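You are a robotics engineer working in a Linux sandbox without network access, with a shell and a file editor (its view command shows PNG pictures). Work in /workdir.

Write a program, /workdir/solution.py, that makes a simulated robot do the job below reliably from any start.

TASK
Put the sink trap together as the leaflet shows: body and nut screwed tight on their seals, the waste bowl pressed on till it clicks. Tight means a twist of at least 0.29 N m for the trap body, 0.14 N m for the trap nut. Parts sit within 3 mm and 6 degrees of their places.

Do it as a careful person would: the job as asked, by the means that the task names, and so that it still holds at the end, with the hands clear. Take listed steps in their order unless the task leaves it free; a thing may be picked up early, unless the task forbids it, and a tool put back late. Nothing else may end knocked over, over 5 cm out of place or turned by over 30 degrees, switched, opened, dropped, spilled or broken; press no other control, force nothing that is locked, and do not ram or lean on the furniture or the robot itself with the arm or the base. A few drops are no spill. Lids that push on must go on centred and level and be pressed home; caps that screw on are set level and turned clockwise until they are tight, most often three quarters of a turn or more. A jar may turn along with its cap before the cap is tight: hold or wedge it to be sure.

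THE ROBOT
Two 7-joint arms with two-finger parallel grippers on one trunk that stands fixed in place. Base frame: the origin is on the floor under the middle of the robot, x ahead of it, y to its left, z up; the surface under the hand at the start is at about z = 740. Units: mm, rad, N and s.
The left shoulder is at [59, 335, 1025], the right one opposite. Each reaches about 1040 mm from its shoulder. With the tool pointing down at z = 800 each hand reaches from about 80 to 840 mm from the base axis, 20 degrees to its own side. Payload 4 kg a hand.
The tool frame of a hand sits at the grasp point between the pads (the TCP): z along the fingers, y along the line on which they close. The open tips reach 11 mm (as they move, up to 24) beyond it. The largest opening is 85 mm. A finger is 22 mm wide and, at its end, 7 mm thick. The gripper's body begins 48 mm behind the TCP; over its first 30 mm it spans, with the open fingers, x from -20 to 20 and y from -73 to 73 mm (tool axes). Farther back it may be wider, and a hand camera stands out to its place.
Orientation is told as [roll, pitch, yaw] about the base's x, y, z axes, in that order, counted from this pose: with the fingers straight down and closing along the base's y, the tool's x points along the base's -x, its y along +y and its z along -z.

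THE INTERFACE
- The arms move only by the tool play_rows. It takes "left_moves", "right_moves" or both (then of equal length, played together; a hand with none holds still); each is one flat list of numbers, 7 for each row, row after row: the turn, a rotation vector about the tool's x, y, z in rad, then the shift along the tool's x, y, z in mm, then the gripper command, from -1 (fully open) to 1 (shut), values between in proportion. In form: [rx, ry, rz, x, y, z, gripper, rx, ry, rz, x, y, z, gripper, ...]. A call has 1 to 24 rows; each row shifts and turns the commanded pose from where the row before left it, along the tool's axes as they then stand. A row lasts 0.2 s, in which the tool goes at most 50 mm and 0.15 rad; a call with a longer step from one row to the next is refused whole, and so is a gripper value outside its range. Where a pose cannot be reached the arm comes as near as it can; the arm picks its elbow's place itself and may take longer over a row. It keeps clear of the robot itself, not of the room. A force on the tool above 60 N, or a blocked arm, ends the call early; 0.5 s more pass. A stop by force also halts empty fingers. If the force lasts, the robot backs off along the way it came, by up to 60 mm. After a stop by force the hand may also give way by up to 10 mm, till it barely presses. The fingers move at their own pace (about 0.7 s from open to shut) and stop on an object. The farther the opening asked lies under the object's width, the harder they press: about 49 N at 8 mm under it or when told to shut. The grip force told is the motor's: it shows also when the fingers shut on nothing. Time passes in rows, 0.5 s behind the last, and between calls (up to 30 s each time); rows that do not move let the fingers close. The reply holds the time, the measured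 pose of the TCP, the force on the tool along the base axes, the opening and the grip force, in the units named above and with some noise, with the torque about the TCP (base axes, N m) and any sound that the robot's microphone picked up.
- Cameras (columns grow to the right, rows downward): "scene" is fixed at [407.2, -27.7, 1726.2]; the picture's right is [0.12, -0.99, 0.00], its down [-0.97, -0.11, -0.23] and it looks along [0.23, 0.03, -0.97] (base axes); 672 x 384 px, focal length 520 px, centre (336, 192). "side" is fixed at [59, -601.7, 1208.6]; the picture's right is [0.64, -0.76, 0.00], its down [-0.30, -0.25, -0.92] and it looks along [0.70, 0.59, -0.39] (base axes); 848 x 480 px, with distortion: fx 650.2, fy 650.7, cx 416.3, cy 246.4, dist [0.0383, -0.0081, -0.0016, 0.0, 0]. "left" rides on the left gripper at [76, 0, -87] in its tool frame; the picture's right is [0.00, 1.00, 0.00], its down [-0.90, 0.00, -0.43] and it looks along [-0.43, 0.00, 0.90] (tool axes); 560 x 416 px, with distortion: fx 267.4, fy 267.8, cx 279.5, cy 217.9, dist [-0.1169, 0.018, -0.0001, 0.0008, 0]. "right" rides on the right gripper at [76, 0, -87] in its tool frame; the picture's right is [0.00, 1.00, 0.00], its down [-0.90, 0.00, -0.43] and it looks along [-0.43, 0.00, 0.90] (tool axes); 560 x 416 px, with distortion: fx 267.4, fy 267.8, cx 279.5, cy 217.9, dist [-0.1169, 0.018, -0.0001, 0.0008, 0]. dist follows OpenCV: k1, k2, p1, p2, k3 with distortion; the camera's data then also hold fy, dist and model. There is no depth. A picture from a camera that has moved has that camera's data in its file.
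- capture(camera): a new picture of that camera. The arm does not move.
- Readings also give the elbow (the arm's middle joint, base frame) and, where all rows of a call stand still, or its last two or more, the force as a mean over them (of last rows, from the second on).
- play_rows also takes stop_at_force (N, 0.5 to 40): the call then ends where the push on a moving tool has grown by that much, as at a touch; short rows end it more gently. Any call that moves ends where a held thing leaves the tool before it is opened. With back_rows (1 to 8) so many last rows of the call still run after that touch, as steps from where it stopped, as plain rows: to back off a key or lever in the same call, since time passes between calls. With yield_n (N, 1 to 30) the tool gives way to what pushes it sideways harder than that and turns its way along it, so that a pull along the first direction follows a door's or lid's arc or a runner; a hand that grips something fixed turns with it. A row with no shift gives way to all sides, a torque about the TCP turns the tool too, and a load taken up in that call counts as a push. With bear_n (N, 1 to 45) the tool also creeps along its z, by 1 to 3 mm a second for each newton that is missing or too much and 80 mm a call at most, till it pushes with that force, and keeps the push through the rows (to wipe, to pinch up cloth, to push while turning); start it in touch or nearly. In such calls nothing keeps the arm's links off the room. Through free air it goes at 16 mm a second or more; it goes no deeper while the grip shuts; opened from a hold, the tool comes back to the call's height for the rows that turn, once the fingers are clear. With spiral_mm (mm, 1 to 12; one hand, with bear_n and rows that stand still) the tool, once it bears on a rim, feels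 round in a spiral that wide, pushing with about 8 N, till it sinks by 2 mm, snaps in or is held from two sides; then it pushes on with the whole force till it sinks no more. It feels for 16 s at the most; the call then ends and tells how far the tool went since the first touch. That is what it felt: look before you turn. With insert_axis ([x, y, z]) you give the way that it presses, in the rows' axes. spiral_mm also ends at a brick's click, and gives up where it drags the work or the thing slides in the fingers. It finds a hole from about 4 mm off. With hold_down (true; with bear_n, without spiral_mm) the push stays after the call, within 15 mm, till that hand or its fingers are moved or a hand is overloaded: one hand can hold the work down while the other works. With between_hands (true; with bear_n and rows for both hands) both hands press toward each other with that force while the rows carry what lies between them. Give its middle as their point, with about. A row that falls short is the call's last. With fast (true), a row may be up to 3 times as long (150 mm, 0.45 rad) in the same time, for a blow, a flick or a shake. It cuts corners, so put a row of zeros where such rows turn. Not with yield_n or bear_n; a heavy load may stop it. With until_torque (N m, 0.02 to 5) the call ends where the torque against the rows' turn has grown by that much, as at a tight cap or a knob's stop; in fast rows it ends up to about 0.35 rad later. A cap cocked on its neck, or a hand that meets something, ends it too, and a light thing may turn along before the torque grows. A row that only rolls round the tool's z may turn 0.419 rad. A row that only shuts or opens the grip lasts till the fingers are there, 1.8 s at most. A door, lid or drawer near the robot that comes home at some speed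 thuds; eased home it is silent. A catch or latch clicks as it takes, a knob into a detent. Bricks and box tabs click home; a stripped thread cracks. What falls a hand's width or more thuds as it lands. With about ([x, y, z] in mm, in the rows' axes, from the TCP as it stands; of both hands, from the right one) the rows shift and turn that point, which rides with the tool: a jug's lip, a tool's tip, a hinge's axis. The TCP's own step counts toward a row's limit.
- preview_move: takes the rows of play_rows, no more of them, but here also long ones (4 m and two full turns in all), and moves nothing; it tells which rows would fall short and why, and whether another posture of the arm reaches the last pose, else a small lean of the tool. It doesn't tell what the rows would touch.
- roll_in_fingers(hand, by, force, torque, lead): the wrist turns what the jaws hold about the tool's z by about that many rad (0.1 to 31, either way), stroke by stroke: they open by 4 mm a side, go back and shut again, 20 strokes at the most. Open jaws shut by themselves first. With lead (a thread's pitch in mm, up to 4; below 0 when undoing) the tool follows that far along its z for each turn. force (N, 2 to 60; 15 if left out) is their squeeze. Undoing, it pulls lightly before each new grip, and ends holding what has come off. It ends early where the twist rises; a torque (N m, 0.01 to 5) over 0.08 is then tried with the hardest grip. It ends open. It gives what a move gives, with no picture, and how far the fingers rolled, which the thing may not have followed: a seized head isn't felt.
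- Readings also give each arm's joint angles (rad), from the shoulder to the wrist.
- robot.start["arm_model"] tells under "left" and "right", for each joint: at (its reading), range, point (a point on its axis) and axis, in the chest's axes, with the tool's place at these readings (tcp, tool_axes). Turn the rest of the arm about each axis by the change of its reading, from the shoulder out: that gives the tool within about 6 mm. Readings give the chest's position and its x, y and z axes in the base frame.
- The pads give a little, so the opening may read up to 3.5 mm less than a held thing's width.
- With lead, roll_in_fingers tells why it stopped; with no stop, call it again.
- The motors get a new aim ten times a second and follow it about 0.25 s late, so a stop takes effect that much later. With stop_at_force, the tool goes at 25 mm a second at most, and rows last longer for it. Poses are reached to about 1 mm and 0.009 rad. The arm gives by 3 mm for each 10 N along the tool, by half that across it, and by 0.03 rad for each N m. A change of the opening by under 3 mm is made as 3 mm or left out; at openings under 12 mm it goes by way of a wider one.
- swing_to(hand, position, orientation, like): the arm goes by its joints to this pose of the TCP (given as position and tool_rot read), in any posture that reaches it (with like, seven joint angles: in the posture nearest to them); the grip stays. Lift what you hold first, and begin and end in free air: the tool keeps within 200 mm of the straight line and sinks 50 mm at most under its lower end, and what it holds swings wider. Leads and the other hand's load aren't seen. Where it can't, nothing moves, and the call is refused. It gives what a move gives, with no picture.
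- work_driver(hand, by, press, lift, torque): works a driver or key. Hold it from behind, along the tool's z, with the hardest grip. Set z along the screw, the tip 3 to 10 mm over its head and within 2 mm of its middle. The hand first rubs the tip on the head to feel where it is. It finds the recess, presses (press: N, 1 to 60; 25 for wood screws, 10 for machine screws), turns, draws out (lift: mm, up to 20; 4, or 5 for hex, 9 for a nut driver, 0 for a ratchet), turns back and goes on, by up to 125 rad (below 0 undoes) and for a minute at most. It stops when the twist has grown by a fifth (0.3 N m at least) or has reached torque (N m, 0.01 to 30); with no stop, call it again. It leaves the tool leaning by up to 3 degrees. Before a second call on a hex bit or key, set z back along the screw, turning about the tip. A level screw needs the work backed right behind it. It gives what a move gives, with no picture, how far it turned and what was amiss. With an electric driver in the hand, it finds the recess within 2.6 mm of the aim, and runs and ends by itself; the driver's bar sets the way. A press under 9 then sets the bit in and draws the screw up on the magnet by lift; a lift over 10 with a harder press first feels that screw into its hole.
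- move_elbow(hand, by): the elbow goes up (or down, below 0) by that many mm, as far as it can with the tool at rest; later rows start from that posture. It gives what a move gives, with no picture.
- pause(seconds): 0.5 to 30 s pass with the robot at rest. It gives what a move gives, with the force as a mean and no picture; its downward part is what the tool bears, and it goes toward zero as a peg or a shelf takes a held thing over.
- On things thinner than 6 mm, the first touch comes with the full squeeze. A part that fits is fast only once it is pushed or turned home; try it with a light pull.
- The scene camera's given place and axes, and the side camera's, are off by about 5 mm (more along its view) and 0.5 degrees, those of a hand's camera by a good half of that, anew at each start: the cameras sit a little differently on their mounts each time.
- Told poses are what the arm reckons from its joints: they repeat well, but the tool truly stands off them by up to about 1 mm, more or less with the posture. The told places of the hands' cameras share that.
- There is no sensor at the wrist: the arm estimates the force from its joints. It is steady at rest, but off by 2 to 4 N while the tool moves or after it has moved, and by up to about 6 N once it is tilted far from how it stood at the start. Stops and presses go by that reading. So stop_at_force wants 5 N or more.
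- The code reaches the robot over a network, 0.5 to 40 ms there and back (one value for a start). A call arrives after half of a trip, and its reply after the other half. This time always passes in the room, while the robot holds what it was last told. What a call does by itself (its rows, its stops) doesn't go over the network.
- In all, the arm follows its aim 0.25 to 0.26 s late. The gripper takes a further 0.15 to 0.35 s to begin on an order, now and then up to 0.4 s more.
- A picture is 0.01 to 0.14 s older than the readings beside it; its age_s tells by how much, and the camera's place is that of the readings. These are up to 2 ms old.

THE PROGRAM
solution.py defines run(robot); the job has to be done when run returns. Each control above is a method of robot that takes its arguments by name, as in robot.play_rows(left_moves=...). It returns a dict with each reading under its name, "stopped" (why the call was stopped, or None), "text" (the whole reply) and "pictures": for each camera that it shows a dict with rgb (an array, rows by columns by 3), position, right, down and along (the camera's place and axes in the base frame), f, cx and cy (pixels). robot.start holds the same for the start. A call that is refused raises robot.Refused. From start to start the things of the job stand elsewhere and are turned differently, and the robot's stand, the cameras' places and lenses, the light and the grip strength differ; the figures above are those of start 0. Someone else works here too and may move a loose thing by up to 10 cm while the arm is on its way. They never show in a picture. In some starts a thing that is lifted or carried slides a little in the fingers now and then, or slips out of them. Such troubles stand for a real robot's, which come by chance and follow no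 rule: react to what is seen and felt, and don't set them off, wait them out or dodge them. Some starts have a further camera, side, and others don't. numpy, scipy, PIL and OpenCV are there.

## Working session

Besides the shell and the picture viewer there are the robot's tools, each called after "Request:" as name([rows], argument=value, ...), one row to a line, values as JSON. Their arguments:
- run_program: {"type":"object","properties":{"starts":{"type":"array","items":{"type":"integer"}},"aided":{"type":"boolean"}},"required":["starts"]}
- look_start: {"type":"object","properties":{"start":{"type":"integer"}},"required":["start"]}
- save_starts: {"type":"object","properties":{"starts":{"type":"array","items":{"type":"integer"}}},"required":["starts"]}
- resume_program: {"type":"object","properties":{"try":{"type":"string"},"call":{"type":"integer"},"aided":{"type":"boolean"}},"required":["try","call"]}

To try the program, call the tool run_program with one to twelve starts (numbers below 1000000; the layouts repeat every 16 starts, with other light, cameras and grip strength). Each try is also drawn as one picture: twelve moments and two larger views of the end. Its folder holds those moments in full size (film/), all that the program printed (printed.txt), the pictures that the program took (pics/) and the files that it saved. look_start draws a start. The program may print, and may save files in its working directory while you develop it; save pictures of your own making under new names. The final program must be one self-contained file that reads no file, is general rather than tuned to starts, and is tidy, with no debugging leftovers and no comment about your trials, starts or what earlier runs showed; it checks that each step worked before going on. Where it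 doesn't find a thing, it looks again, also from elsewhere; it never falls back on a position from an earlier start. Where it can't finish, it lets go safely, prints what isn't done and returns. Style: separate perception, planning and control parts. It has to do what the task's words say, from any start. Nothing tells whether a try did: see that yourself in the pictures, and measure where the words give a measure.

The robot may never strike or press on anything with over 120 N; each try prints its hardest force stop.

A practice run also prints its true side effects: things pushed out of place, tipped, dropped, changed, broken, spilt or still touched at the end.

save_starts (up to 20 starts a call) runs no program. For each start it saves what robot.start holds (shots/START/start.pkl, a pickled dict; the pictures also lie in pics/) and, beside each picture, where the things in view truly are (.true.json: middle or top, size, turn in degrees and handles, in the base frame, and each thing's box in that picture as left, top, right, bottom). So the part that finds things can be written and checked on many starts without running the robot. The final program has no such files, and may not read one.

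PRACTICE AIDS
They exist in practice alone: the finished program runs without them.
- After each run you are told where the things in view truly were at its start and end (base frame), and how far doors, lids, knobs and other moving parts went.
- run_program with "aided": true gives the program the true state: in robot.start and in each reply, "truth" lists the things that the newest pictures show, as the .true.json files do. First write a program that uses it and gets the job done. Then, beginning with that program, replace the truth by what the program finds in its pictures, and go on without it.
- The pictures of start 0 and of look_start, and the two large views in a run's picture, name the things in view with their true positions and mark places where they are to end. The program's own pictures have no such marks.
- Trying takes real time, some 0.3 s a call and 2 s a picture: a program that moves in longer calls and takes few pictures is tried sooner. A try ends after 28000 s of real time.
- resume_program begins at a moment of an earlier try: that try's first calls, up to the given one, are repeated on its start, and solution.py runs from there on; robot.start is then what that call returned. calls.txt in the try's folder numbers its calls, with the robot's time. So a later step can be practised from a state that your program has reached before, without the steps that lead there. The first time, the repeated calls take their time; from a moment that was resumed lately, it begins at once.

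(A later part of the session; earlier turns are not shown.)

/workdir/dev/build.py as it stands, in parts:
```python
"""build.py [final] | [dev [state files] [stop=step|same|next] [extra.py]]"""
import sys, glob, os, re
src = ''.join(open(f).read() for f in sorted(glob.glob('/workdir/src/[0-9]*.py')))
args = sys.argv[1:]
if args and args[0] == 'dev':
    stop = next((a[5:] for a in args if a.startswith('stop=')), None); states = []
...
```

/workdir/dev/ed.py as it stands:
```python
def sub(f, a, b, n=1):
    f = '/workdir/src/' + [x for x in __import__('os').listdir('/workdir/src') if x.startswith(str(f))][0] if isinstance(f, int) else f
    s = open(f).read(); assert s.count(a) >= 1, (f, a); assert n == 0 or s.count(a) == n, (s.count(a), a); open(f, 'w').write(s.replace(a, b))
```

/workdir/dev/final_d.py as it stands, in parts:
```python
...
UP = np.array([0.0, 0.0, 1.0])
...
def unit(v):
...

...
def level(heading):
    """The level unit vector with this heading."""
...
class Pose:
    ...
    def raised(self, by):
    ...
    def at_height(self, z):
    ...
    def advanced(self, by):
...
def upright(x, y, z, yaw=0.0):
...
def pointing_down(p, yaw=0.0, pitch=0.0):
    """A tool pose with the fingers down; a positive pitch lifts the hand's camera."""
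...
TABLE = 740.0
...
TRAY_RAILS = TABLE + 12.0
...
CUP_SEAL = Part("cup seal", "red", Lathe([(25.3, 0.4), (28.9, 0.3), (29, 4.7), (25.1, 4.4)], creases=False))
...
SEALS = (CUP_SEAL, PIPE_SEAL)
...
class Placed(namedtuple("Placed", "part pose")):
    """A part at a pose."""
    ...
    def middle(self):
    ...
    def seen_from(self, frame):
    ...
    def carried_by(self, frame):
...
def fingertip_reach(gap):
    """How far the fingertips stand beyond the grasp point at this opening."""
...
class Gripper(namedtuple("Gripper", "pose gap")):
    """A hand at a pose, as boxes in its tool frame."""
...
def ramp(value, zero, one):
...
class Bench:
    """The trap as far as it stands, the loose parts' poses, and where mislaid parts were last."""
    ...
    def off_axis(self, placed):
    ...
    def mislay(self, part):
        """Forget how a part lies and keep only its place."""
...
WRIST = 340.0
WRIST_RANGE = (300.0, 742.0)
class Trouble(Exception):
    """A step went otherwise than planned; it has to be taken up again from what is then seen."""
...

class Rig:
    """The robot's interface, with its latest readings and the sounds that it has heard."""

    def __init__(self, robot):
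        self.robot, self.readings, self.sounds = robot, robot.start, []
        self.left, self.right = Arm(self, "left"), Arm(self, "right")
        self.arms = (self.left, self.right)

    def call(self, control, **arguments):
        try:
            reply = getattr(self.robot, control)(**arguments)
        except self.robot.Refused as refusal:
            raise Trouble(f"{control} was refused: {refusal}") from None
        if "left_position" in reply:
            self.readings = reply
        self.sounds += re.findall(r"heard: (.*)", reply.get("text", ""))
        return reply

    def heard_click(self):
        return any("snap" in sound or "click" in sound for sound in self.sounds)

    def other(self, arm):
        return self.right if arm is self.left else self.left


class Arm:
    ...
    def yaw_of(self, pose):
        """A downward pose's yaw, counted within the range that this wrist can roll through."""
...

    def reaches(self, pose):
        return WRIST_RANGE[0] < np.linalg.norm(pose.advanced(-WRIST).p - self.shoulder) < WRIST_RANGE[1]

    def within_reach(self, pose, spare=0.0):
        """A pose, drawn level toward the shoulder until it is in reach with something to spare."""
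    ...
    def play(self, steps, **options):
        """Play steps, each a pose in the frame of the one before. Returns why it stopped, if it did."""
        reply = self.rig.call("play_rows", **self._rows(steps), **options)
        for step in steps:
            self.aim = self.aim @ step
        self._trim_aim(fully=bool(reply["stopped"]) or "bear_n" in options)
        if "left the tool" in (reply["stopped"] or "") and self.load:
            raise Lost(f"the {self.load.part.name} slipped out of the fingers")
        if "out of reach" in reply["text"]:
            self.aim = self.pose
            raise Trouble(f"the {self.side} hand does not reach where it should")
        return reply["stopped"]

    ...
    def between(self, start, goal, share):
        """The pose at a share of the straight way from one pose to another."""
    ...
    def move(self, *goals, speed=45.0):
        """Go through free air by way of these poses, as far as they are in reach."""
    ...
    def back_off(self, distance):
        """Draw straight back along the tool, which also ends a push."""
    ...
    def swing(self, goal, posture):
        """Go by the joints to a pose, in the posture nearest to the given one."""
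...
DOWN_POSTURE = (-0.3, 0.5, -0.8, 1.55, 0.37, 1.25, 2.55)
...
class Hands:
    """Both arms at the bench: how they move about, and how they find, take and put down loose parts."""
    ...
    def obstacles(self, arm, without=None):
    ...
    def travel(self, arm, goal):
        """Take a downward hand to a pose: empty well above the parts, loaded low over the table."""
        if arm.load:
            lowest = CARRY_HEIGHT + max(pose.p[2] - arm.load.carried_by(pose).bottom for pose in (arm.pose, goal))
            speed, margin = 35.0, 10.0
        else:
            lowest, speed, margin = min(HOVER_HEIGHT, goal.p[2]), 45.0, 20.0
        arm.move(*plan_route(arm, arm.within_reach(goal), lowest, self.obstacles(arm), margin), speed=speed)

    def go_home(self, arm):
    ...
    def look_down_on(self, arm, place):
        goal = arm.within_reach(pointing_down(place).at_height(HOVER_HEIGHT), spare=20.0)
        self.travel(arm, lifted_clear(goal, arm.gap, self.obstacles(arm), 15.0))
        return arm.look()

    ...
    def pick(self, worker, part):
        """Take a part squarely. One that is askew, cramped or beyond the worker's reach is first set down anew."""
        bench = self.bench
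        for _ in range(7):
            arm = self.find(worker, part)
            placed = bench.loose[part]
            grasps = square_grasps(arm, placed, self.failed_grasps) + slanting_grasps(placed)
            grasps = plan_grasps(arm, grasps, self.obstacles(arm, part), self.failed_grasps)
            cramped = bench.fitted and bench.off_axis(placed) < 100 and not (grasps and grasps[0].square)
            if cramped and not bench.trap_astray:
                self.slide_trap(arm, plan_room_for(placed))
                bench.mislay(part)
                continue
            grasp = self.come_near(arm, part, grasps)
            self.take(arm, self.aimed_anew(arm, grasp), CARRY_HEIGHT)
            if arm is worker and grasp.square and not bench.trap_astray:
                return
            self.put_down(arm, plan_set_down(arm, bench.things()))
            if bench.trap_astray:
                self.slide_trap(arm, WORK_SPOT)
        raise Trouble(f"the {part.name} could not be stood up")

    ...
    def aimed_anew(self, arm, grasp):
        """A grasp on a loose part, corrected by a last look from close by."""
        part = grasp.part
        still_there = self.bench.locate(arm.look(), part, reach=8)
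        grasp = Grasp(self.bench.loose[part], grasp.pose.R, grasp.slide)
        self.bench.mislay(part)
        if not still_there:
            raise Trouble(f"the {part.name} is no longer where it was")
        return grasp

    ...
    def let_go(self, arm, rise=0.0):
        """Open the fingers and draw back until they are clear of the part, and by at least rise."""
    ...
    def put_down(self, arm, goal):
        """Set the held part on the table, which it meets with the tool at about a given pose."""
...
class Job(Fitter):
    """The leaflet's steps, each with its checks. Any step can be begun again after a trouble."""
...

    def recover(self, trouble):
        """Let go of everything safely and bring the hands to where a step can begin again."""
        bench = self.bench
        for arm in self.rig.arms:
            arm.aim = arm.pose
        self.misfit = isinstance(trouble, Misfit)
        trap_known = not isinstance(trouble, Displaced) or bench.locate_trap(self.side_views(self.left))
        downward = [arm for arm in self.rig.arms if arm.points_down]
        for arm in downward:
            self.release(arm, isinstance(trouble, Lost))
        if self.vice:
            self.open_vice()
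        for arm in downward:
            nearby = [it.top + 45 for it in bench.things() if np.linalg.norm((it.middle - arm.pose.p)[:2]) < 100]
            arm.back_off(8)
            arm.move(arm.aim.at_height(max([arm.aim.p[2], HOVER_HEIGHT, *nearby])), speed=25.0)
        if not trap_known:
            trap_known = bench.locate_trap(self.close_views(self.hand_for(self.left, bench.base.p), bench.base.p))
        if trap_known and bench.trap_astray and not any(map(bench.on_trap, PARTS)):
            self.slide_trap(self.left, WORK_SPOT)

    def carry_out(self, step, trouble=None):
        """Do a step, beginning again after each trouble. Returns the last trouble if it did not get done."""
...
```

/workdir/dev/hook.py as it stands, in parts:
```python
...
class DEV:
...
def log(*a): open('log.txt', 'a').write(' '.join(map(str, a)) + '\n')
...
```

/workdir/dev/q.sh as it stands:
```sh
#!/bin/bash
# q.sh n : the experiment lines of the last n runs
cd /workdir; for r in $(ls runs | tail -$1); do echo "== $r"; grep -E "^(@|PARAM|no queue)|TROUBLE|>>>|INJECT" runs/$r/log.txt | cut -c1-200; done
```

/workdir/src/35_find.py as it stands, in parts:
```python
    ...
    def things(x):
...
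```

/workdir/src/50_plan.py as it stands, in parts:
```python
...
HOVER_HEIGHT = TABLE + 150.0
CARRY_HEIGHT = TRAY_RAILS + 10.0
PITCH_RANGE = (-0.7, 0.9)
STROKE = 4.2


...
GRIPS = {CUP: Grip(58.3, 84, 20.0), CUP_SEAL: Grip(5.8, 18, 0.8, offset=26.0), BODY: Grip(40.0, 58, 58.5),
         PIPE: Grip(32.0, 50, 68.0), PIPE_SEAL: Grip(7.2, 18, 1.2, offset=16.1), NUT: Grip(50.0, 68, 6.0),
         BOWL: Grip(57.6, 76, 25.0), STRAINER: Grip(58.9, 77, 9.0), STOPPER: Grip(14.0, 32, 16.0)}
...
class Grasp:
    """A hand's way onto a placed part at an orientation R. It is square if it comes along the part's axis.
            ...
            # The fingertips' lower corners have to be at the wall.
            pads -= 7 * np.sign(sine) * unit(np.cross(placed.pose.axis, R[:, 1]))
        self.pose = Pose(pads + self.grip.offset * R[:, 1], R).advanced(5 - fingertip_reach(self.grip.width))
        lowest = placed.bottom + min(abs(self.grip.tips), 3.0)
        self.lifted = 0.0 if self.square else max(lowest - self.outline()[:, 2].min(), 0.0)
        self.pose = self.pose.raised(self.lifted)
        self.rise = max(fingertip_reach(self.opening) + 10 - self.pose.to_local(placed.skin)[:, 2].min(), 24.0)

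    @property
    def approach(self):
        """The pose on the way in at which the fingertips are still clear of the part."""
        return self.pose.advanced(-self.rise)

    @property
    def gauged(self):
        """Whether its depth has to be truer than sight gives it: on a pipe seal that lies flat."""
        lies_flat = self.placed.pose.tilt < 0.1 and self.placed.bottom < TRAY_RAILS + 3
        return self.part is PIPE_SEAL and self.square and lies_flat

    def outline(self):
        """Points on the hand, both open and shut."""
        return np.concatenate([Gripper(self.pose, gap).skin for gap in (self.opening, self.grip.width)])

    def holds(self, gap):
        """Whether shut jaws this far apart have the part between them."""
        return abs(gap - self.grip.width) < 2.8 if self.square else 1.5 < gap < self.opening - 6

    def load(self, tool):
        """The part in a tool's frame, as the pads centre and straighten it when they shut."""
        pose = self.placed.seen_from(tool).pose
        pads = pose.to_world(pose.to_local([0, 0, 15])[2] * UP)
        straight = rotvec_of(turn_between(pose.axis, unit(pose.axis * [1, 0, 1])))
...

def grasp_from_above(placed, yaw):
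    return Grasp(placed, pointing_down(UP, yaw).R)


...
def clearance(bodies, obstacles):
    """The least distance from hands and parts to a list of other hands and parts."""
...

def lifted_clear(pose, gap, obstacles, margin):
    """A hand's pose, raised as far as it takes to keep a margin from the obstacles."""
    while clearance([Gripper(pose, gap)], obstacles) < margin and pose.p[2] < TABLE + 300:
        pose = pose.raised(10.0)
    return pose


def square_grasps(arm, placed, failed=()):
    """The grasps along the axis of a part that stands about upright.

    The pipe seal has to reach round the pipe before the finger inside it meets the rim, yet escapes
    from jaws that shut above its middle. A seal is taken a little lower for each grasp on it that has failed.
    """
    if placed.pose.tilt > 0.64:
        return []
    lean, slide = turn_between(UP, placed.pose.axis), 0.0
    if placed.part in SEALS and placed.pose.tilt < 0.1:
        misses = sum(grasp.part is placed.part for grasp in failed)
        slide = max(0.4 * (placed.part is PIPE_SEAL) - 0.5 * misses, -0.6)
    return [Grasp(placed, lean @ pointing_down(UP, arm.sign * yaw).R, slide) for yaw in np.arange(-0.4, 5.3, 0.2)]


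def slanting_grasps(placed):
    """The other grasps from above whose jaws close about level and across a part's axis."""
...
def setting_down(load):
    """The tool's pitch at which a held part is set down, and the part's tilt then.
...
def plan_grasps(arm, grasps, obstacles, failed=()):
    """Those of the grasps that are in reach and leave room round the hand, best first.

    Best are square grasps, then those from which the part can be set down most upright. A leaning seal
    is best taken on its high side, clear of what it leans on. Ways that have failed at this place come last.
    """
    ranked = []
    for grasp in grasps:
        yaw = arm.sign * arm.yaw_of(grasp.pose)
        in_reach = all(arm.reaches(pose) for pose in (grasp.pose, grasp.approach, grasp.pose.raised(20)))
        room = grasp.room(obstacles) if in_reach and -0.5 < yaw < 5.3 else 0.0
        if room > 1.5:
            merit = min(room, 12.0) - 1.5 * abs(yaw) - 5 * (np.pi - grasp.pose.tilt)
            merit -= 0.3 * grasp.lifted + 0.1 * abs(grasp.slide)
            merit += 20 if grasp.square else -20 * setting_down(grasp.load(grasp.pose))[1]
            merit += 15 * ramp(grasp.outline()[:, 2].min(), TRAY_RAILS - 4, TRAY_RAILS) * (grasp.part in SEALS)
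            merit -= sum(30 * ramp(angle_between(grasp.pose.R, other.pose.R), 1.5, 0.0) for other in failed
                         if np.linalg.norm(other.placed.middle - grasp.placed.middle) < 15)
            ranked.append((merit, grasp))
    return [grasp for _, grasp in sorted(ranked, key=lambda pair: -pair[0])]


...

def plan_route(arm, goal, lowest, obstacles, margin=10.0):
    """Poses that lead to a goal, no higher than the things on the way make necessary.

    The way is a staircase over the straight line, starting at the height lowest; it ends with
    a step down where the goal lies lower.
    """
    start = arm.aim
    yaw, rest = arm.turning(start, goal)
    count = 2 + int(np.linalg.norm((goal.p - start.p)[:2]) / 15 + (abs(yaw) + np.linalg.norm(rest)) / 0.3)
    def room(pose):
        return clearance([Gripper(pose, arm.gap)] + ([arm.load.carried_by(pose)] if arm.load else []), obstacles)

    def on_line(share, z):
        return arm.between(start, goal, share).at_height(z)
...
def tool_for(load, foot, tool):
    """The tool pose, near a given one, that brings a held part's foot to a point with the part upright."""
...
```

```bash
cd /workdir && cp dev/src_v8/35_find.py src/35_find.py && cat > /tmp/e1.py <<'EOF'
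exec(open('/workdir/dev/ed.py').read())
sub(50, '''    def holds(self, gap):
        """Whether shut jaws this far apart have the part between them."""
        return abs(gap - self.grip.width) < 2.8 if self.square else 1.5 < gap < self.opening - 6
''', '''    @property
    def merit(self):
        """Best are square grasps, then those from which the part can be set down most upright.

        On a seal, it also counts that the fingers stay over the tray's rim and rails.
        """
        merit = 20.0 if self.square else -20 * setting_down(self.load(self.pose))[1]
        merit += 15 * ramp(self.outline()[:, 2].min(), TRAY_RAILS - 4, TRAY_RAILS) * (self.part in SEALS)
        return merit - 5 * (np.pi - self.pose.tilt) - 0.3 * self.lifted - 0.1 * abs(self.slide)

    def holds(self, gap):
        """Whether shut jaws this far apart have the part between them, and no rim or rail along with a seal."""
        if self.by_wall and gap > self.grip.width + 1.3 and self.outline()[:, 2].min() < TRAY_RAILS:
            return False
        return abs(gap - self.grip.width) < 2.8 if self.square else 1.5 < gap < self.opening - 6
''')
sub(50, '''def grasp_from_above(placed, yaw):''', '''class RaisedWallGrasp(Grasp):
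    """Upright fingers round the raised wall of a leaning seal, with their tips over the tray's rim and rails."""

    def __init__(self, placed, R, slide=0.0):
        grip, axis = GRIPS[placed.part], placed.pose.axis
        wall = placed.middle + grip.offset * unit(np.cross(axis, np.cross(R[:, 1], axis)))
        tips = max(wall[2] - 5.0, TRAY_RAILS + 0.5)
        super().__init__(Placed(placed.part, upright(*(wall - grip.offset * R[:, 1])[:2], tips - grip.tips)), R, slide)
        self.placed, self.square = placed, False
        self.bite = wall[2] + placed.part.height / 2 - tips

    @property
    def merit(self):
        """It is the better, the more of the wall lies between the pads."""
        return 5 + 10 * self.bite

    def load(self, tool):
        return self.placed.seen_from(tool)


def grasp_from_above(placed, yaw):''')
sub(50, '''def lifted_clear(pose, gap, obstacles, margin):
    """A hand's pose, raised as far as it takes to keep a margin from the obstacles."""
    while clearance([Gripper(pose, gap)], obstacles) < margin and pose.p[2] < TABLE + 300:''', '''def room_at(arm, pose, obstacles):
    """The least distance from a hand at a pose, with what it carries, to the obstacles."""
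    return clearance([Gripper(pose, arm.gap)] + ([arm.load.carried_by(pose)] if arm.load else []), obstacles)


def lifted_clear(arm, pose, obstacles, margin):
    """A hand's pose, raised as far as it takes to keep a margin from the obstacles."""
    while room_at(arm, pose, obstacles) < margin and pose.p[2] < TABLE + 300:''')
sub(50, '''    return [Grasp(placed, lean @ pointing_down(UP, arm.sign * yaw).R, slide) for yaw in np.arange(-0.4, 5.3, 0.2)]
''', '''    return [Grasp(placed, lean @ pointing_down(UP, arm.sign * yaw).R, slide) for yaw in YAWS]


def raised_wall_grasps(arm, placed):
    """The grasps from straight above on the high side of a seal that leans a little."""
    if placed.part not in SEALS or not 0.1 < placed.pose.tilt < 0.45:
        return []
    turns = [pointing_down(UP, arm.sign * yaw).R for yaw in YAWS]
    grasps = [RaisedWallGrasp(placed, R) for R in turns if R[:, 1] @ placed.pose.axis < -0.6 * placed.pose.tilt]
    return [grasp for grasp in grasps if grasp.bite > 3]
''')
sub(50, '''PITCH_RANGE = (-0.7, 0.9)
''', '''PITCH_RANGE = (-0.7, 0.9)
YAWS = np.arange(-0.4, 5.3, 0.2)
''')
sub(50, '''    Best are square grasps, then those from which the part can be set down most upright. A leaning seal
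    is best taken on its high side, clear of what it leans on. Ways that have failed at this place come last.
''', '''    Ways that have failed at this place come last.
''')
sub(50, '''            merit = min(room, 12.0) - 1.5 * abs(yaw) - 5 * (np.pi - grasp.pose.tilt)
            merit -= 0.3 * grasp.lifted + 0.1 * abs(grasp.slide)
            merit += 20 if grasp.square else -20 * setting_down(grasp.load(grasp.pose))[1]
            merit += 15 * ramp(grasp.outline()[:, 2].min(), TRAY_RAILS - 4, TRAY_RAILS) * (grasp.part in SEALS)
''', '''            merit = grasp.merit + min(room, 12.0) - 1.5 * abs(yaw)
''')
sub(50, '''def plan_route(arm, goal, lowest, obstacles, margin=10.0):''', '''def plan_detour(arm, goal):
    """Upright poses by which a slanted hand has to go if the direct way to a goal would fold its arm."""
    way = [arm.between(arm.aim, goal, share) for share in np.linspace(0, 1, 12)]
    stretches = [arm.stretch(pose) for pose in way]
    if min(stretches) >= min(WRIST_RANGE[0], stretches[0], stretches[-1]) - 10:
        return []
    return [pointing_down(pose.p, arm.yaw_of(pose)) for pose in (arm.aim, goal)]


def plan_route(arm, goal, lowest, obstacles, margin=10.0):''')
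sub(50, '''        return clearance([Gripper(pose, arm.gap)] + ([arm.load.carried_by(pose)] if arm.load else []), obstacles)

    def on_line''', '''        return room_at(arm, pose, obstacles)

    def on_line''')
sub(40, '''    def reaches(self, pose):
        return WRIST_RANGE[0] < np.linalg.norm(pose.advanced(-WRIST).p - self.shoulder) < WRIST_RANGE[1]
''', '''    def stretch(self, pose):
        """How far the wrist is from the shoulder with the tool at a pose."""
        return np.linalg.norm(pose.advanced(-WRIST).p - self.shoulder)

    def reaches(self, pose):
        return WRIST_RANGE[0] < self.stretch(pose) < WRIST_RANGE[1]
''')
sub(40, '''class Rig:
''', '''class OutOfReach(Trouble):
    """An arm cannot follow its rows from the posture that it is in."""


class Rig:
''')
sub(40, '''raise Trouble(f"the {self.side} hand does not reach where it should")''', '''raise OutOfReach(f"the {self.side} hand does not reach where it should")''')
sub(55, '''        if arm.load:
            lowest = CARRY_HEIGHT + max(pose.p[2] - arm.load.carried_by(pose).bottom for pose in (arm.pose, goal))
            speed, margin = 35.0, 10.0
        else:
            lowest, speed, margin = min(HOVER_HEIGHT, goal.p[2]), 45.0, 20.0
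        arm.move(*plan_route(arm, arm.within_reach(goal), lowest, self.obstacles(arm), margin), speed=speed)
''', '''        goal, obstacles = arm.within_reach(goal), self.obstacles(arm)
        detour = plan_detour(arm, goal)
        if arm.load:
            hang = max(pose.p[2] - arm.load.carried_by(pose).bottom for pose in (arm.pose, *detour, goal))
            lowest, speed, margin = CARRY_HEIGHT + hang, 35.0, 10.0
        else:
            lowest, speed, margin = min(HOVER_HEIGHT, goal.p[2]), 45.0, 20.0
        detour = [lifted_clear(arm, pose.at_height(max(lowest, arm.aim.p[2])), obstacles, margin) for pose in detour]
        for pose in (*detour, goal):
            arm.move(*plan_route(arm, pose, lowest, obstacles, margin), speed=speed)
''')
sub(55, '''lifted_clear(goal, arm.gap, self.obstacles(arm), 15.0)''', '''lifted_clear(arm, goal, self.obstacles(arm), 15.0)''')
sub(55, '''            grasps = square_grasps(arm, placed, self.failed_grasps) + slanting_grasps(placed)
            grasps = plan_grasps(arm, grasps, self.obstacles(arm, part), self.failed_grasps)
            cramped = bench.fitted and bench.off_axis(placed) < 100 and not (grasps and grasps[0].square)
''', '''            grasps = square_grasps(arm, placed, self.failed_grasps) + raised_wall_grasps(arm, placed)
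            grasps = plan_grasps(arm, grasps + slanting_grasps(placed), self.obstacles(arm, part), self.failed_grasps)
            cramped = bench.fitted and bench.off_axis(placed) < 100 and not any(grasp.square for grasp in grasps[:1])
''')
sub(55, '''        grasp = Grasp(self.bench.loose[part], grasp.pose.R, grasp.slide)''', '''        grasp = type(grasp)(self.bench.loose[part], grasp.pose.R, grasp.slide)''')
sub(60, '''            nearby = [it.top + 45 for it in bench.things() if np.linalg.norm((it.middle - arm.pose.p)[:2]) < 100]
            arm.back_off(8)
            arm.move(arm.aim.at_height(max([arm.aim.p[2], HOVER_HEIGHT, *nearby])), speed=25.0)
''', '''            self.rise_clear(arm)
''')
sub(60, '''    def recover(self, trouble):''', '''    def rise_clear(self, arm):
        """Draw an empty hand back and up over the parts; an arm that cannot follow is swung to its usual posture."""
        nearby = [it.top + 45 for it in self.bench.things() if np.linalg.norm((it.middle - arm.pose.p)[:2]) < 100]
        height = max([arm.aim.p[2], HOVER_HEIGHT, *nearby])
        try:
            arm.back_off(8)
            arm.move(arm.aim.at_height(height), speed=25.0)
        except OutOfReach:
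            arm.swing(pointing_down(arm.aim.p).at_height(height + 50), DOWN_POSTURE)

    def recover(self, trouble):''')
EOF
python3 /tmp/e1.py; cat dev/x_drop.py dev/x_common.py
```

```text
# dev only: let carried parts go at random moments, to exercise the recovery
class INJ:
    rng = None; done = {}; P = 0.6
_move0 = Arm.move
def _move(self, *goals, speed=45.0):
    if INJ.rng is None: INJ.rng = np.random.default_rng(int(abs(self.rig.robot.start['left_position'][0]) * 1000 + time.time()) % 10 ** 9)
    if self.load and speed == 35.0:
        name = self.load.part.name; n = INJ.done.get(name, 0); INJ.done[name] = n + 1
        if INJ.rng.random() < (INJ.P if n == 0 else 0.1):
            goals = [self.within_reach(goal) for goal in goals]
            steps = [step for a, b in zip((self.aim, *goals), goals) for step in self.line(a, b, speed)]
            k = int(len(steps) * INJ.rng.random() ** 0.6); first = steps[:max(k - 2, 0)]; rest = (steps[max(k - 2, 0):] + [Pose()] * 3)[:3]
            while len(first) > 15: self.play(first[:15]); first = first[15:]
            shut = self._rows(first)[f'{self.side}_moves']; self.opening = min(self.gap + 6, OPEN)
            rows = shut + self._rows(rest)[f'{self.side}_moves']
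            self.rig.call('play_rows', **{f'{self.side}_moves': rows}); self.aim = self.pose
            self.grip(SHUT); log(_t(), 'INJECT drop', name, f'{k}/{len(steps)}', self.held.middle, 'bottom', round(self.held.bottom), 'gap', self.gap)
            if self.grasp.holds(self.gap): return _move0(self, *goals[-1:], speed=speed)
            raise Lost(f"the {name} was let go")
    return _move0(self, *goals, speed=speed)
Arm.move = _move

import os, json
def _param(default):
    try:
        Q = json.load(open('/workdir/dev/queue.json')); p = Q.pop(0); json.dump(Q, open('/workdir/dev/queue.json', 'w'))
    except Exception as e:
        log('no queue', repr(e)[:80]); p = default[int.from_bytes(os.urandom(2), 'big') % len(default)]
    log('PARAM', p); return p
def _setup(robot, part=PIPE_SEAL):
    job = Job(robot); arm = job.left; b = job.bench
    b.loose.pop(part, None)
    g = grasp_from_above(Placed(part, Pose([0, 0, 0])), 0.0)
    arm.grasp = g; arm.load = g.load(g.pose)
    return job, arm, b
def _seeload(job, arm):
    trap, held = find_trap_and_load(job.side_views(arm), job.bench.trap, arm.held, arm.pose)
    job.follow_trap(trap); arm.load = held.placed.seen_from(arm.pose)
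    d = held.placed.pose.p - trap.placed.pose.p
    log('@  held', (d - [0, 0, trap.placed.part.height]).round(2).tolist(), 'tips', round(arm.fingertips - job.bench.top, 2)); return d
def _rider(job, arm, part, tag):
    a = job.sight_rider(arm, part); b = job.bench
    if a is None: log('@ ', tag, 'not seen'); return
    p = b.loose[part]; t = DEV.truth.get(part.name, {})
    log('@ ', tag, (p.middle - b.base.p - [0, 0, b.trap.part.height]).round(2).tolist(), 'tilt', round(np.degrees(p.pose.tilt), 1), 'to', round(np.degrees(heading_of(p.pose.axis))), 'true', t.get('centre'), t.get('tilt'))
def _force(job, arm, tag):
    log('@ ', tag, 'pos', arm.pose.p.round(2).tolist(), 'tips', round(arm.fingertips - job.bench.top, 2), 'F', arm.reading('wrist_force').round(1).tolist(), 'gap', arm.gap)
```

```bash
cd /workdir && cat > /tmp/e2.py <<'EOF'
exec(open('/workdir/dev/ed.py').read())
sub(55, '''not any(grasp.square for grasp in grasps[:1])''', '''not (grasps and grasps[0].square)''')
EOF
python3 /tmp/e2.py
cat > dev/x_lean.py <<'EOF'

# dev only: lay the seals down at random places round their rails and take them up again
_co = Hands.close_on
def close_on(self, arm):
    g = arm.grasp
    try: _co(self, arm)
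    finally:
        if g.part in SEALS:
            t = DEV.truth.get(g.part.name, {})
            log('@   shut', type(g).__name__[:6], 'sq' if g.square else 'ns', 'wall' if g.by_wall else 'edge', 'tilt', round(np.degrees(g.placed.pose.tilt)), 'hand', round(np.degrees(np.pi - g.pose.tilt)), 'yaw', round(arm.yaw_of(g.pose), 1), 'bite', round(getattr(g, 'bite', 0), 1), 'tips', round(arm.fingertips, 1), 'planned', round(g.pose.advanced(fingertip_reach(g.grip.width)).p[2], 1), 'gap', arm.gap)
Hands.close_on = close_on
_id = Bench.identify
def identify(self, views, part, place):
    r = _id(self, views, part, place)
    if r and part in SEALS:
        p = self.loose[part]; t = DEV.truth.get(part.name, {}); log('@   seen', p.middle.round(1).tolist(), 'tilt', round(np.degrees(p.pose.tilt), 1), 'true', t.get('centre'), t.get('tilt'))
    return r
Bench.identify = identify
def _run(robot):
    job = Job(robot); b = job.bench; rng = np.random.default_rng(int(abs(robot.start['left_position'][0]) * 1000 + time.time()) % 10 ** 9)
    for s in (job.get_ready, job.set_out_cup):
        if job.carry_out(s): return
    for seal in SEALS:
        home = b.loose[seal].middle.copy(); arm = job.left if home[1] > 0 else job.right
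        def fetch(): job.pick(arm, seal)
        if job.carry_out(fetch): return
        for k in range(DROPS):
            for _ in range(200):
                spot = home + (14 + 34 * rng.random()) * level(rng.random() * 2 * np.pi)
                goal = tool_for(arm.load, np.array([*spot[:2], TRAY_RAILS + 3]), pointing_down(spot, arm.sign * rng.random() * 3))
                if clearance([Gripper(goal, 18), arm.load.carried_by(goal)], b.things()) > 6: break
            try:
                job.travel(arm, goal.raised(10)); arm.move(goal); job.let_go(arm)
            except Trouble as t:
                log('@ trouble in laying', t); job.recover(t)
            b.mislay(seal); t0 = arm.rig.readings['t']
            log('@ DROP', seal.name, (spot - home)[:2].round().tolist())
            bad = job.carry_out(fetch)
            log('@ ->', 'FAILED' if bad else 'ok', round(arm.rig.readings['t'] - t0), 's')
            if bad: return
        goal = tool_for(arm.load, np.array([330, 330 * arm.sign + 80 * (seal is CUP_SEAL), TABLE]), pointing_down(home))
        job.put_down(arm, goal)
EOF
echo "DROPS = 5" > /tmp/p.py; python3 dev/build.py dev /tmp/p.py dev/x_lean.py
```

```text
(no output)
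```

Request:
run_program(starts=[2,4,9], aided=true)

```text
start 2: the program ran to its end; ended at 836 s after 479 calls; force stops 0; side effects: none; picture: runs/094_start2/film.png
truly, at the start (base frame, mm): trap cup middle [598.0, -34.0, 767.0], turned -38.0 degrees; cup seal middle [579.0, 167.0, 754.0], turned -105.0 degrees; dip pipe middle [671.0, 127.0, 794.0], turned -105.0 degrees; pipe seal middle [604.0, 259.0, 755.0], turned -105.0 degrees; waste strainer middle [685.0, -195.0, 752.0], turned -83.0 degrees; waste stopper middle [602.0, -301.0, 760.0], turned -83.0 degrees; trap body middle [689.0, 220.0, 781.0], turned -105.0 degrees; trap nut middle [590.0, -206.0, 755.0], turned -83.0 degrees; waste bowl middle [697.0, -287.0, 765.0], turned -83.0 degrees; parts tray middle [638.0, 200.0, 746.0], turned -105.0 degrees; parts tray middle [644.0, -247.0, 746.0], turned -83.0 degrees
truly, at the end (base frame, mm): trap cup middle [422.0, 1.0, 767.0], turned -35.0 degrees; cup seal middle [331.0, 410.0, 743.0], turned 101.0 degrees; dip pipe middle [672.0, 127.0, 794.0], turned -106.0 degrees; pipe seal middle [330.0, 330.0, 743.0], turned -112.0 degrees; waste strainer middle [685.0, -195.0, 752.0], turned -83.0 degrees; waste stopper middle [602.0, -301.0, 760.0], turned -83.0 degrees; trap body middle [690.0, 220.0, 781.0], turned -106.0 degrees; trap nut middle [590.0, -206.0, 755.0], turned -83.0 degrees; waste bowl middle [697.0, -287.0, 765.0], turned -83.0 degrees; parts tray middle [638.0, 201.0, 746.0], turned -106.0 degrees; parts tray middle [644.0, -247.0, 746.0], turned -83.0 degrees
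fetch: the cup seal slipped out of the fingers
fetch: the cup seal slipped out of the fingers
fetch: the fingers met something on their way round the pipe seal

start 4: the program ran to its end; ended at 821 s after 457 calls; force stops 0; side effects: none; picture: runs/094_start4/film.png
truly, at the start (base frame, mm): trap cup middle [622.0, 25.0, 767.0], turned -168.0 degrees; cup seal middle [619.0, 204.0, 754.0], turned -77.0 degrees; dip pipe middle [720.0, 213.0, 794.0], turned -77.0 degrees; pipe seal middle [597.0, 297.0, 755.0], turned -77.0 degrees; waste strainer middle [686.0, -174.0, 752.0], turned -91.0 degrees; waste stopper middle [589.0, -267.0, 760.0], turned -91.0 degrees; trap body middle [691.0, 303.0, 781.0], turned -77.0 degrees; trap nut middle [590.0, -171.0, 755.0], turned -91.0 degrees; waste bowl middle [685.0, -266.0, 765.0], turned -91.0 degrees; parts tray middle [638.0, -219.0, 746.0], turned -91.0 degrees; parts tray middle [655.0, 261.0, 746.0], turned -77.0 degrees
truly, at the end (base frame, mm): trap cup middle [419.0, 1.0, 767.0], turned -169.0 degrees; cup seal middle [330.0, 410.0, 743.0], turned -62.0 degrees; dip pipe middle [724.0, 213.0, 794.0], turned -77.0 degrees; pipe seal middle [330.0, 331.0, 743.0], turned -163.0 degrees; waste strainer middle [686.0, -174.0, 752.0], turned -91.0 degrees; waste stopper middle [589.0, -267.0, 760.0], turned -91.0 degrees; trap body middle [695.0, 303.0, 781.0], turned -77.0 degrees; trap nut middle [590.0, -171.0, 755.0], turned -91.0 degrees; waste bowl middle [685.0, -266.0, 765.0], turned -91.0 degrees; parts tray middle [659.0, 262.0, 746.0], turned -77.0 degrees; parts tray middle [638.0, -219.0, 746.0], turned -91.0 degrees
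fetch: the fingers met something on their way round the pipe seal

start 9: the program ran to its end; ended at 909 s after 498 calls; force stops 0; side effects: none; picture: runs/094_start9/film.png
truly, at the start (base frame, mm): trap cup middle [587.0, 72.0, 767.0], turned 73.0 degrees; cup seal middle [547.0, 267.0, 754.0], turned -77.0 degrees; dip pipe middle [648.0, 276.0, 794.0], turned -77.0 degrees; pipe seal middle [526.0, 361.0, 755.0], turned -77.0 degrees; waste strainer middle [636.0, -116.0, 752.0], turned -97.0 degrees; waste stopper middle [529.0, -197.0, 760.0], turned -97.0 degrees; trap body middle [619.0, 366.0, 781.0], turned -77.0 degrees; trap nut middle [541.0, -102.0, 755.0], turned -97.0 degrees; waste bowl middle [625.0, -207.0, 765.0], turned -97.0 degrees; parts tray middle [583.0, 325.0, 746.0], turned -77.0 degrees; parts tray middle [583.0, -156.0, 746.0], turned -97.0 degrees; leaflet middle [848.0, 158.0, 873.0], turned -83.0 degrees
truly, at the end (base frame, mm): trap cup middle [420.0, 1.0, 767.0], turned 74.0 degrees; cup seal middle [330.0, 410.0, 743.0], turned 5.0 degrees; dip pipe middle [648.0, 275.0, 794.0], turned -77.0 degrees; pipe seal middle [330.0, 330.0, 743.0], turned -180.0 degrees; waste strainer middle [636.0, -116.0, 752.0], turned -97.0 degrees; waste stopper middle [529.0, -197.0, 760.0], turned -97.0 degrees; trap body middle [619.0, 365.0, 781.0], turned -77.0 degrees; trap nut middle [541.0, -102.0, 755.0], turned -97.0 degrees; waste bowl middle [625.0, -207.0, 765.0], turned -97.0 degrees; parts tray middle [584.0, 324.0, 746.0], turned -77.0 degrees; parts tray middle [583.0, -156.0, 746.0], turned -97.0 degrees
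fetch: the fingers met something on their way round the pipe seal
fetch: the fingers met something on their way round the pipe seal
```

```bash
cd /workdir && cp dev/final_d.py solution.py; bash dev/q.sh 3
```

```text
== 094_start2
@   shut Grasp sq wall tilt 0 hand 0 yaw 0.0 bite 0 tips 753.4 planned 753.0 gap 5.5
@ DROP cup seal [-17.0, 37.0]
@   seen [560.9, 201.4, 755.5] tilt 0.0 true [560.0, 202.0, 754.0] 0
@   shut Grasp sq wall tilt 0 hand 0 yaw 0.0 bite 0 tips 752.2 planned 752.9 gap 5.5
@ -> ok 26 s
@ DROP cup seal [14.0, -41.0]
@   seen [589.7, 122.9, 755.5] tilt 0.0 true [589.0, 123.0, 754.0] 0
@   shut Grasp sq wall tilt 0 hand 0 yaw 0.0 bite 0 tips 752.2 planned 752.9 gap 5.5
@ -> ok 32 s
@ DROP cup seal [26.0, -10.0]
@   seen [602.7, 152.4, 751.2] tilt 8.8 true [602.0, 153.0, 751.0] 9
@   shut Raised ns wall tilt 9 hand 0 yaw 0.4 bite 4.6 tips 752.5 planned 752.5 gap 5.5
[126  237.6] >>> fetch: the cup seal slipped out of the fingers
@   seen [598.2, 153.3, 752.1] tilt 9.0 true [598.0, 153.0, 751.0] 9
@   shut Raised ns wall tilt 9 hand 0 yaw 1.2 bite 5.6 tips 751.8 planned 752.5 gap 6.0
[147  269.2] >>> fetch: the cup seal slipped out of the fingers
@   seen [595.3, 154.8, 752.1] tilt 8.9 true [595.0, 155.0, 751.0] 9
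@   shut Raised ns wall tilt 9 hand 0 yaw 1.8 bite 4.4 tips 752.1 planned 752.5 gap 5.5
@   seen [376.4, 277.8, 743.5] tilt 0.0 true [376.0, 278.0, 743.0] 0
@   shut Grasp sq wall tilt 0 hand 0 yaw 0.0 bite 0 tips 739.9 planned 740.3 gap 5.5
@ -> ok 132 s
@ DROP cup seal [-15.0, -1.0]
@   seen [562.3, 162.1, 753.5] tilt 12.8 true [562.0, 162.0, 753.0] 12
@   shut Raised ns wall tilt 13 hand 0 yaw -0.2 bite 7.3 tips 752.3 planned 752.5 gap 6.0
@   seen [376.2, 269.8, 743.6] tilt 0.0 true [376.0, 270.0, 743.0] 0
@   shut Grasp sq wall tilt 0 hand 0 yaw -0.0 bite 0 tips 739.5 planned 740.3 gap 5.5
@ -> ok 69 s
@ DROP cup seal [23.0, 0.0]
@   seen [600.4, 164.3, 751.4] tilt 8.3 true [600.0, 165.0, 751.0] 9
@   shut Raised ns wall tilt 8 hand 0 yaw 2.0 bite 4.2 tips 752.6 planned 752.5 gap 5.5
@   seen [375.3, 271.3, 743.4] tilt 0.0 true [375.0, 272.0, 743.0] 0
@   shut Grasp sq wall tilt 0 hand 0 yaw -0.0 bite 0 tips 740.4 planned 740.3 gap 5.2
@ -> ok 68 s
@   shut Grasp sq wall tilt 0 hand 0 yaw -0.0 bite 0 tips 752.8 planned 753.6 gap 6.8
@ DROP pipe seal [-36.0, -14.0]
@   seen [569.2, 241.0, 753.4] tilt 17.2 true [569.0, 241.0, 753.0] 18
@   shut Raised ns wall tilt 17 hand 0 yaw 0.0 bite 7.8 tips 752.9 planned 753.0 gap 7.5
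@   seen [376.1, 271.3, 742.9] tilt 0.0 true [375.0, 271.0, 743.0] 0
@   shut Grasp sq wall tilt 0 hand 0 yaw -0.0 bite 0 tips 741.0 planned 741.6 gap 7.2
@ -> ok 71 s
@ DROP pipe seal [21.0, 18.0]
@   seen [624.6, 272.3, 751.8] tilt 11.7 true [624.0, 273.0, 751.0] 13
@   shut Raised ns wall tilt 12 hand 0 yaw 1.8 bite 5.4 tips 752.0 planned 752.5 gap 7.5
@   seen [376.0, 270.1, 742.9] tilt 0.0 true [375.0, 270.0, 743.0] 0
@   shut Grasp sq wall tilt 0 hand 0 yaw -0.0 bite 0 tips 740.9 planned 741.6 gap 7.2
@ -> ok 76 s
@ DROP pipe seal [13.0, -46.0]
@   seen [616.4, 211.3, 747.8] tilt 0.0 true [616.0, 211.0, 747.0] 0
[404  716.6] >>> fetch: the fingers met something on their way round the pipe seal
@   seen [616.6, 211.2, 747.7] tilt 0.0 true [616.0, 211.0, 747.0] 0
@   shut Grasp sq wall tilt 0 hand 0 yaw 2.8 bite 0 tips 744.4 planned 745.2 gap 7.2
@ -> ok 58 s
@ DROP pipe seal [-33.0, 31.0]
@   seen [571.6, 284.9, 756.2] tilt 0.0 true [571.0, 285.0, 755.0] 0
@   shut Grasp sq wall tilt 0 hand 0 yaw -0.0 bite 0 tips 752.5 planned 753.2 gap 7.2
@ -> ok 30 s
@ DROP pipe seal [-20.0, -37.0]
@   seen [583.0, 218.2, 748.2] tilt 0.0 true [583.0, 218.0, 747.0] 0
@   shut Grasp sq wall tilt 0 hand 0 yaw -0.0 bite 0 tips 746.1 planned 745.2 gap 7.2
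@ -> ok 29 s
== 094_start4
@   shut Grasp sq wall tilt 0 hand 0 yaw -0.0 bite 0 tips 752.7 planned 752.9 gap 5.5
@ DROP cup seal [-13.0, -7.0]
@   seen [606.1, 192.6, 753.7] tilt 13.1 true [606.0, 194.0, 753.0] 13
@   shut Raised ns wall tilt 13 hand 0 yaw 0.0 bite 7.4 tips 753.8 planned 753.8 gap 5.5
@   seen [375.3, 270.9, 742.8] tilt 0.0 true [375.0, 272.0, 743.0] 0
@   shut Grasp sq wall tilt 0 hand 0 yaw 0.0 bite 0 tips 741.4 planned 740.9 gap 5.5
@ -> ok 63 s
@ DROP cup seal [16.0, -8.0]
@   seen [634.6, 192.0, 753.1] tilt 10.9 true [635.0, 193.0, 752.0] 11
@   shut Raised ns wall tilt 11 hand 0 yaw 0.4 bite 7.4 tips 752.0 planned 752.5 gap 5.9
@   seen [376.1, 270.0, 742.3] tilt 0.0 true [375.0, 271.0, 743.0] 0
@   shut Grasp sq wall tilt 0 hand 0 yaw -0.0 bite 0 tips 741.3 planned 740.8 gap 5.5
@ -> ok 65 s
@ DROP cup seal [16.0, 44.0]
@   seen [635.2, 244.6, 751.2] tilt 9.0 true [635.0, 246.0, 751.0] 9
@   shut Raised ns wall tilt 9 hand 0 yaw 3.2 bite 5.2 tips 752.6 planned 752.5 gap 5.5
@   seen [375.9, 269.6, 741.7] tilt 0.0 true [375.0, 271.0, 743.0] 0
@   shut Grasp sq wall tilt 0 hand 0 yaw 0.0 bite 0 tips 740.9 planned 740.9 gap 5.2
@ -> ok 72 s
@ DROP cup seal [-24.0, 3.0]
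@   seen [594.1, 202.9, 754.8] tilt 0.0 true [594.0, 204.0, 754.0] 0
@   shut Grasp sq wall tilt 0 hand 0 yaw -0.0 bite 0 tips 753.1 planned 752.9 gap 5.5
@ -> ok 29 s
@ DROP cup seal [-33.0, -17.0]
@   seen [586.6, 183.7, 754.9] tilt 0.0 true [587.0, 185.0, 754.0] 0
@   shut Grasp sq wall tilt 0 hand 0 yaw -0.0 bite 0 tips 753.4 planned 753.0 gap 5.5
@ -> ok 25 s
@   shut Grasp sq wall tilt 0 hand 0 yaw 0.0 bite 0 tips 753.4 planned 753.6 gap 6.7
@ DROP pipe seal [-9.0, -40.0]
@   seen [590.3, 254.2, 747.7] tilt 0.0 true [590.0, 255.0, 747.0] 0
[261  489.1] >>> fetch: the fingers met something on their way round the pipe seal
@   seen [590.7, 254.0, 746.4] tilt 0.0 true [590.0, 255.0, 747.0] 0
@   shut Grasp sq wall tilt 0 hand 0 yaw 1.6 bite 0 tips 745.8 planned 745.2 gap 7.0
@ -> ok 69 s
@ DROP pipe seal [21.0, 42.0]
@   seen [620.9, 337.7, 751.3] tilt 13.7 true [620.0, 339.0, 752.0] 15
@   shut Raised ns wall tilt 14 hand 0 yaw 0.2 bite 5.4 tips 752.9 planned 752.5 gap 7.0
@   seen [376.1, 269.5, 741.2] tilt 0.0 true [376.0, 270.0, 743.0] 0
@   shut Grasp sq wall tilt 0 hand 0 yaw -0.0 bite 0 tips 740.8 planned 741.1 gap 6.7
@ -> ok 74 s
@ DROP pipe seal [-11.0, 12.0]
@   seen [588.6, 308.7, 751.9] tilt 13.8 true [588.0, 310.0, 751.0] 13
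@   shut Raised ns wall tilt 14 hand 0 yaw 4.2 bite 5.8 tips 751.6 planned 752.5 gap 7.8
@   seen [375.8, 269.9, 741.3] tilt 0.0 true [375.0, 271.0, 743.0] 0
@   shut Grasp sq wall tilt 0 hand 0 yaw -0.0 bite 0 tips 740.8 planned 741.1 gap 7.0
@ -> ok 79 s
@ DROP pipe seal [17.0, 13.0]
@   seen [618.5, 310.7, 751.3] tilt 13.9 true [618.0, 312.0, 752.0] 15
@   shut Raised ns wall tilt 14 hand 0 yaw 2.6 bite 5.5 tips 752.2 planned 752.5 gap 7.0
@   seen [375.4, 270.4, 741.0] tilt 0.0 true [375.0, 271.0, 743.0] 0
@   shut Grasp sq wall tilt 0 hand 0 yaw 0.0 bite 0 tips 741.3 planned 741.1 gap 7.0
@ -> ok 70 s
@ DROP pipe seal [-32.0, -0.0]
@   seen [568.3, 295.9, 755.1] tilt 0.0 true [568.0, 297.0, 755.0] 0
@   shut Grasp sq wall tilt 0 hand 0 yaw 0.0 bite 0 tips 752.9 planned 753.1 gap 7.0
@ -> ok 31 s
== 094_start9
@   shut Grasp sq wall tilt 0 hand 0 yaw 0.0 bite 0 tips 753.3 planned 752.9 gap 5.5
@ DROP cup seal [-27.0, 4.0]
@   seen [519.9, 272.4, 755.1] tilt 0.0 true [520.0, 273.0, 754.0] 0
@   shut Grasp sq wall tilt 0 hand 0 yaw 0.0 bite 0 tips 752.8 planned 752.9 gap 5.5
@ -> ok 26 s
@ DROP cup seal [-15.0, -16.0]
@   seen [531.9, 250.7, 752.4] tilt 11.6 true [532.0, 251.0, 752.0] 11
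@   shut Raised ns wall tilt 12 hand 0 yaw -0.4 bite 7.4 tips 753.4 planned 752.6 gap 6.1
@   seen [375.0, 268.7, 742.9] tilt 0.0 true [375.0, 269.0, 743.0] 0
@   shut Grasp sq wall tilt 0 hand 0 yaw 0.0 bite 0 tips 739.9 planned 740.8 gap 5.5
@ -> ok 69 s
@ DROP cup seal [-17.0, 15.0]
@   seen [529.1, 284.0, 751.0] tilt 10.5 true [530.0, 284.0, 751.0] 8
@   shut Raised ns wall tilt 10 hand 0 yaw 4.2 bite 5.3 tips 752.5 planned 752.5 gap 6.1
@   seen [375.7, 270.3, 742.8] tilt 0.0 true [376.0, 271.0, 743.0] 0
@   shut Grasp sq wall tilt 0 hand 0 yaw 0.0 bite 0 tips 740.7 planned 740.9 gap 5.5
@ -> ok 81 s
@ DROP cup seal [6.0, 23.0]
@   seen [552.2, 291.5, 751.0] tilt 7.8 true [553.0, 292.0, 751.0] 8
@   shut Raised ns wall tilt 8 hand 0 yaw 2.2 bite 4.5 tips 752.5 planned 752.5 gap 6.1
@   seen [374.7, 269.0, 742.4] tilt 0.0 true [375.0, 270.0, 743.0] 0
@   shut Grasp sq wall tilt 0 hand 0 yaw 0.0 bite 0 tips 741.1 planned 740.9 gap 5.5
@ -> ok 73 s
@ DROP cup seal [-2.0, 34.0]
@   seen [543.9, 302.0, 752.2] tilt 9.9 true [544.0, 303.0, 751.0] 10
@   shut Raised ns wall tilt 10 hand 0 yaw 3.4 bite 6.6 tips 752.0 planned 752.5 gap 6.1
@   seen [374.2, 271.0, 742.6] tilt 0.0 true [375.0, 271.0, 743.0] 0
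@   shut Grasp sq wall tilt 0 hand 0 yaw 0.0 bite 0 tips 740.6 planned 740.9 gap 5.5
@ -> ok 74 s
@   shut Grasp sq wall tilt 0 hand 0 yaw -0.0 bite 0 tips 753.6 planned 753.7 gap 7.2
@ DROP pipe seal [27.0, -39.0]
@   seen [550.0, 322.2, 747.5] tilt 0.0 true [550.0, 323.0, 747.0] 0
[289  556.2] >>> fetch: the fingers met something on their way round the pipe seal
@   seen [550.2, 321.9, 747.2] tilt 0.0 true [550.0, 323.0, 747.0] 0
@   shut Grasp sq wall tilt 0 hand 0 yaw 1.6 bite 0 tips 744.6 planned 745.2 gap 7.2
@ -> ok 60 s
@ DROP pipe seal [-15.0, 41.0]
@   seen [510.7, 401.8, 753.7] tilt 20.5 true [511.0, 402.0, 754.0] 21
@   shut Raised ns wall tilt 21 hand 0 yaw 0.0 bite 7.8 tips 754.0 planned 754.2 gap 8.1
@   seen [373.3, 269.0, 742.7] tilt 0.0 true [374.0, 269.0, 743.0] 0
@   shut Grasp sq wall tilt 0 hand 0 yaw 0.0 bite 0 tips 740.9 planned 741.1 gap 7.2
@ -> ok 70 s
@ DROP pipe seal [9.0, -39.0]
@   seen [532.8, 320.3, 747.2] tilt 0.0 true [533.0, 321.0, 747.0] 0
[374  701.9] >>> fetch: the fingers met something on their way round the pipe seal
@   seen [532.8, 320.2, 747.1] tilt 0.0 true [533.0, 321.0, 747.0] 0
@   shut Grasp sq wall tilt 0 hand 0 yaw 1.6 bite 0 tips 744.2 planned 744.7 gap 6.7
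@ -> ok 60 s
@ DROP pipe seal [5.0, 14.0]
@   seen [530.2, 374.4, 751.7] tilt 11.9 true [530.0, 375.0, 751.0] 13
@   shut Raised ns wall tilt 12 hand 0 yaw 2.2 bite 5.4 tips 753.0 planned 752.5 gap 7.5
@   seen [375.9, 270.0, 742.2] tilt 0.0 true [376.0, 270.0, 743.0] 0
@   shut Grasp sq wall tilt 0 hand 0 yaw 0.0 bite 0 tips 740.8 planned 740.6 gap 7.2
@ -> ok 73 s
@ DROP pipe seal [-5.0, 16.0]
@   seen [521.0, 377.2, 753.4] tilt 17.7 true [521.0, 378.0, 753.0] 18
@   shut Raised ns wall tilt 18 hand 0 yaw 3.0 bite 7.8 tips 753.1 planned 752.9 gap 8.1
@   seen [374.9, 269.2, 742.3] tilt 0.0 true [375.0, 269.0, 743.0] 0
@   shut Grasp sq wall tilt 0 hand 0 yaw -0.0 bite 0 tips 740.2 planned 740.6 gap 7.2
@ -> ok 75 s
```

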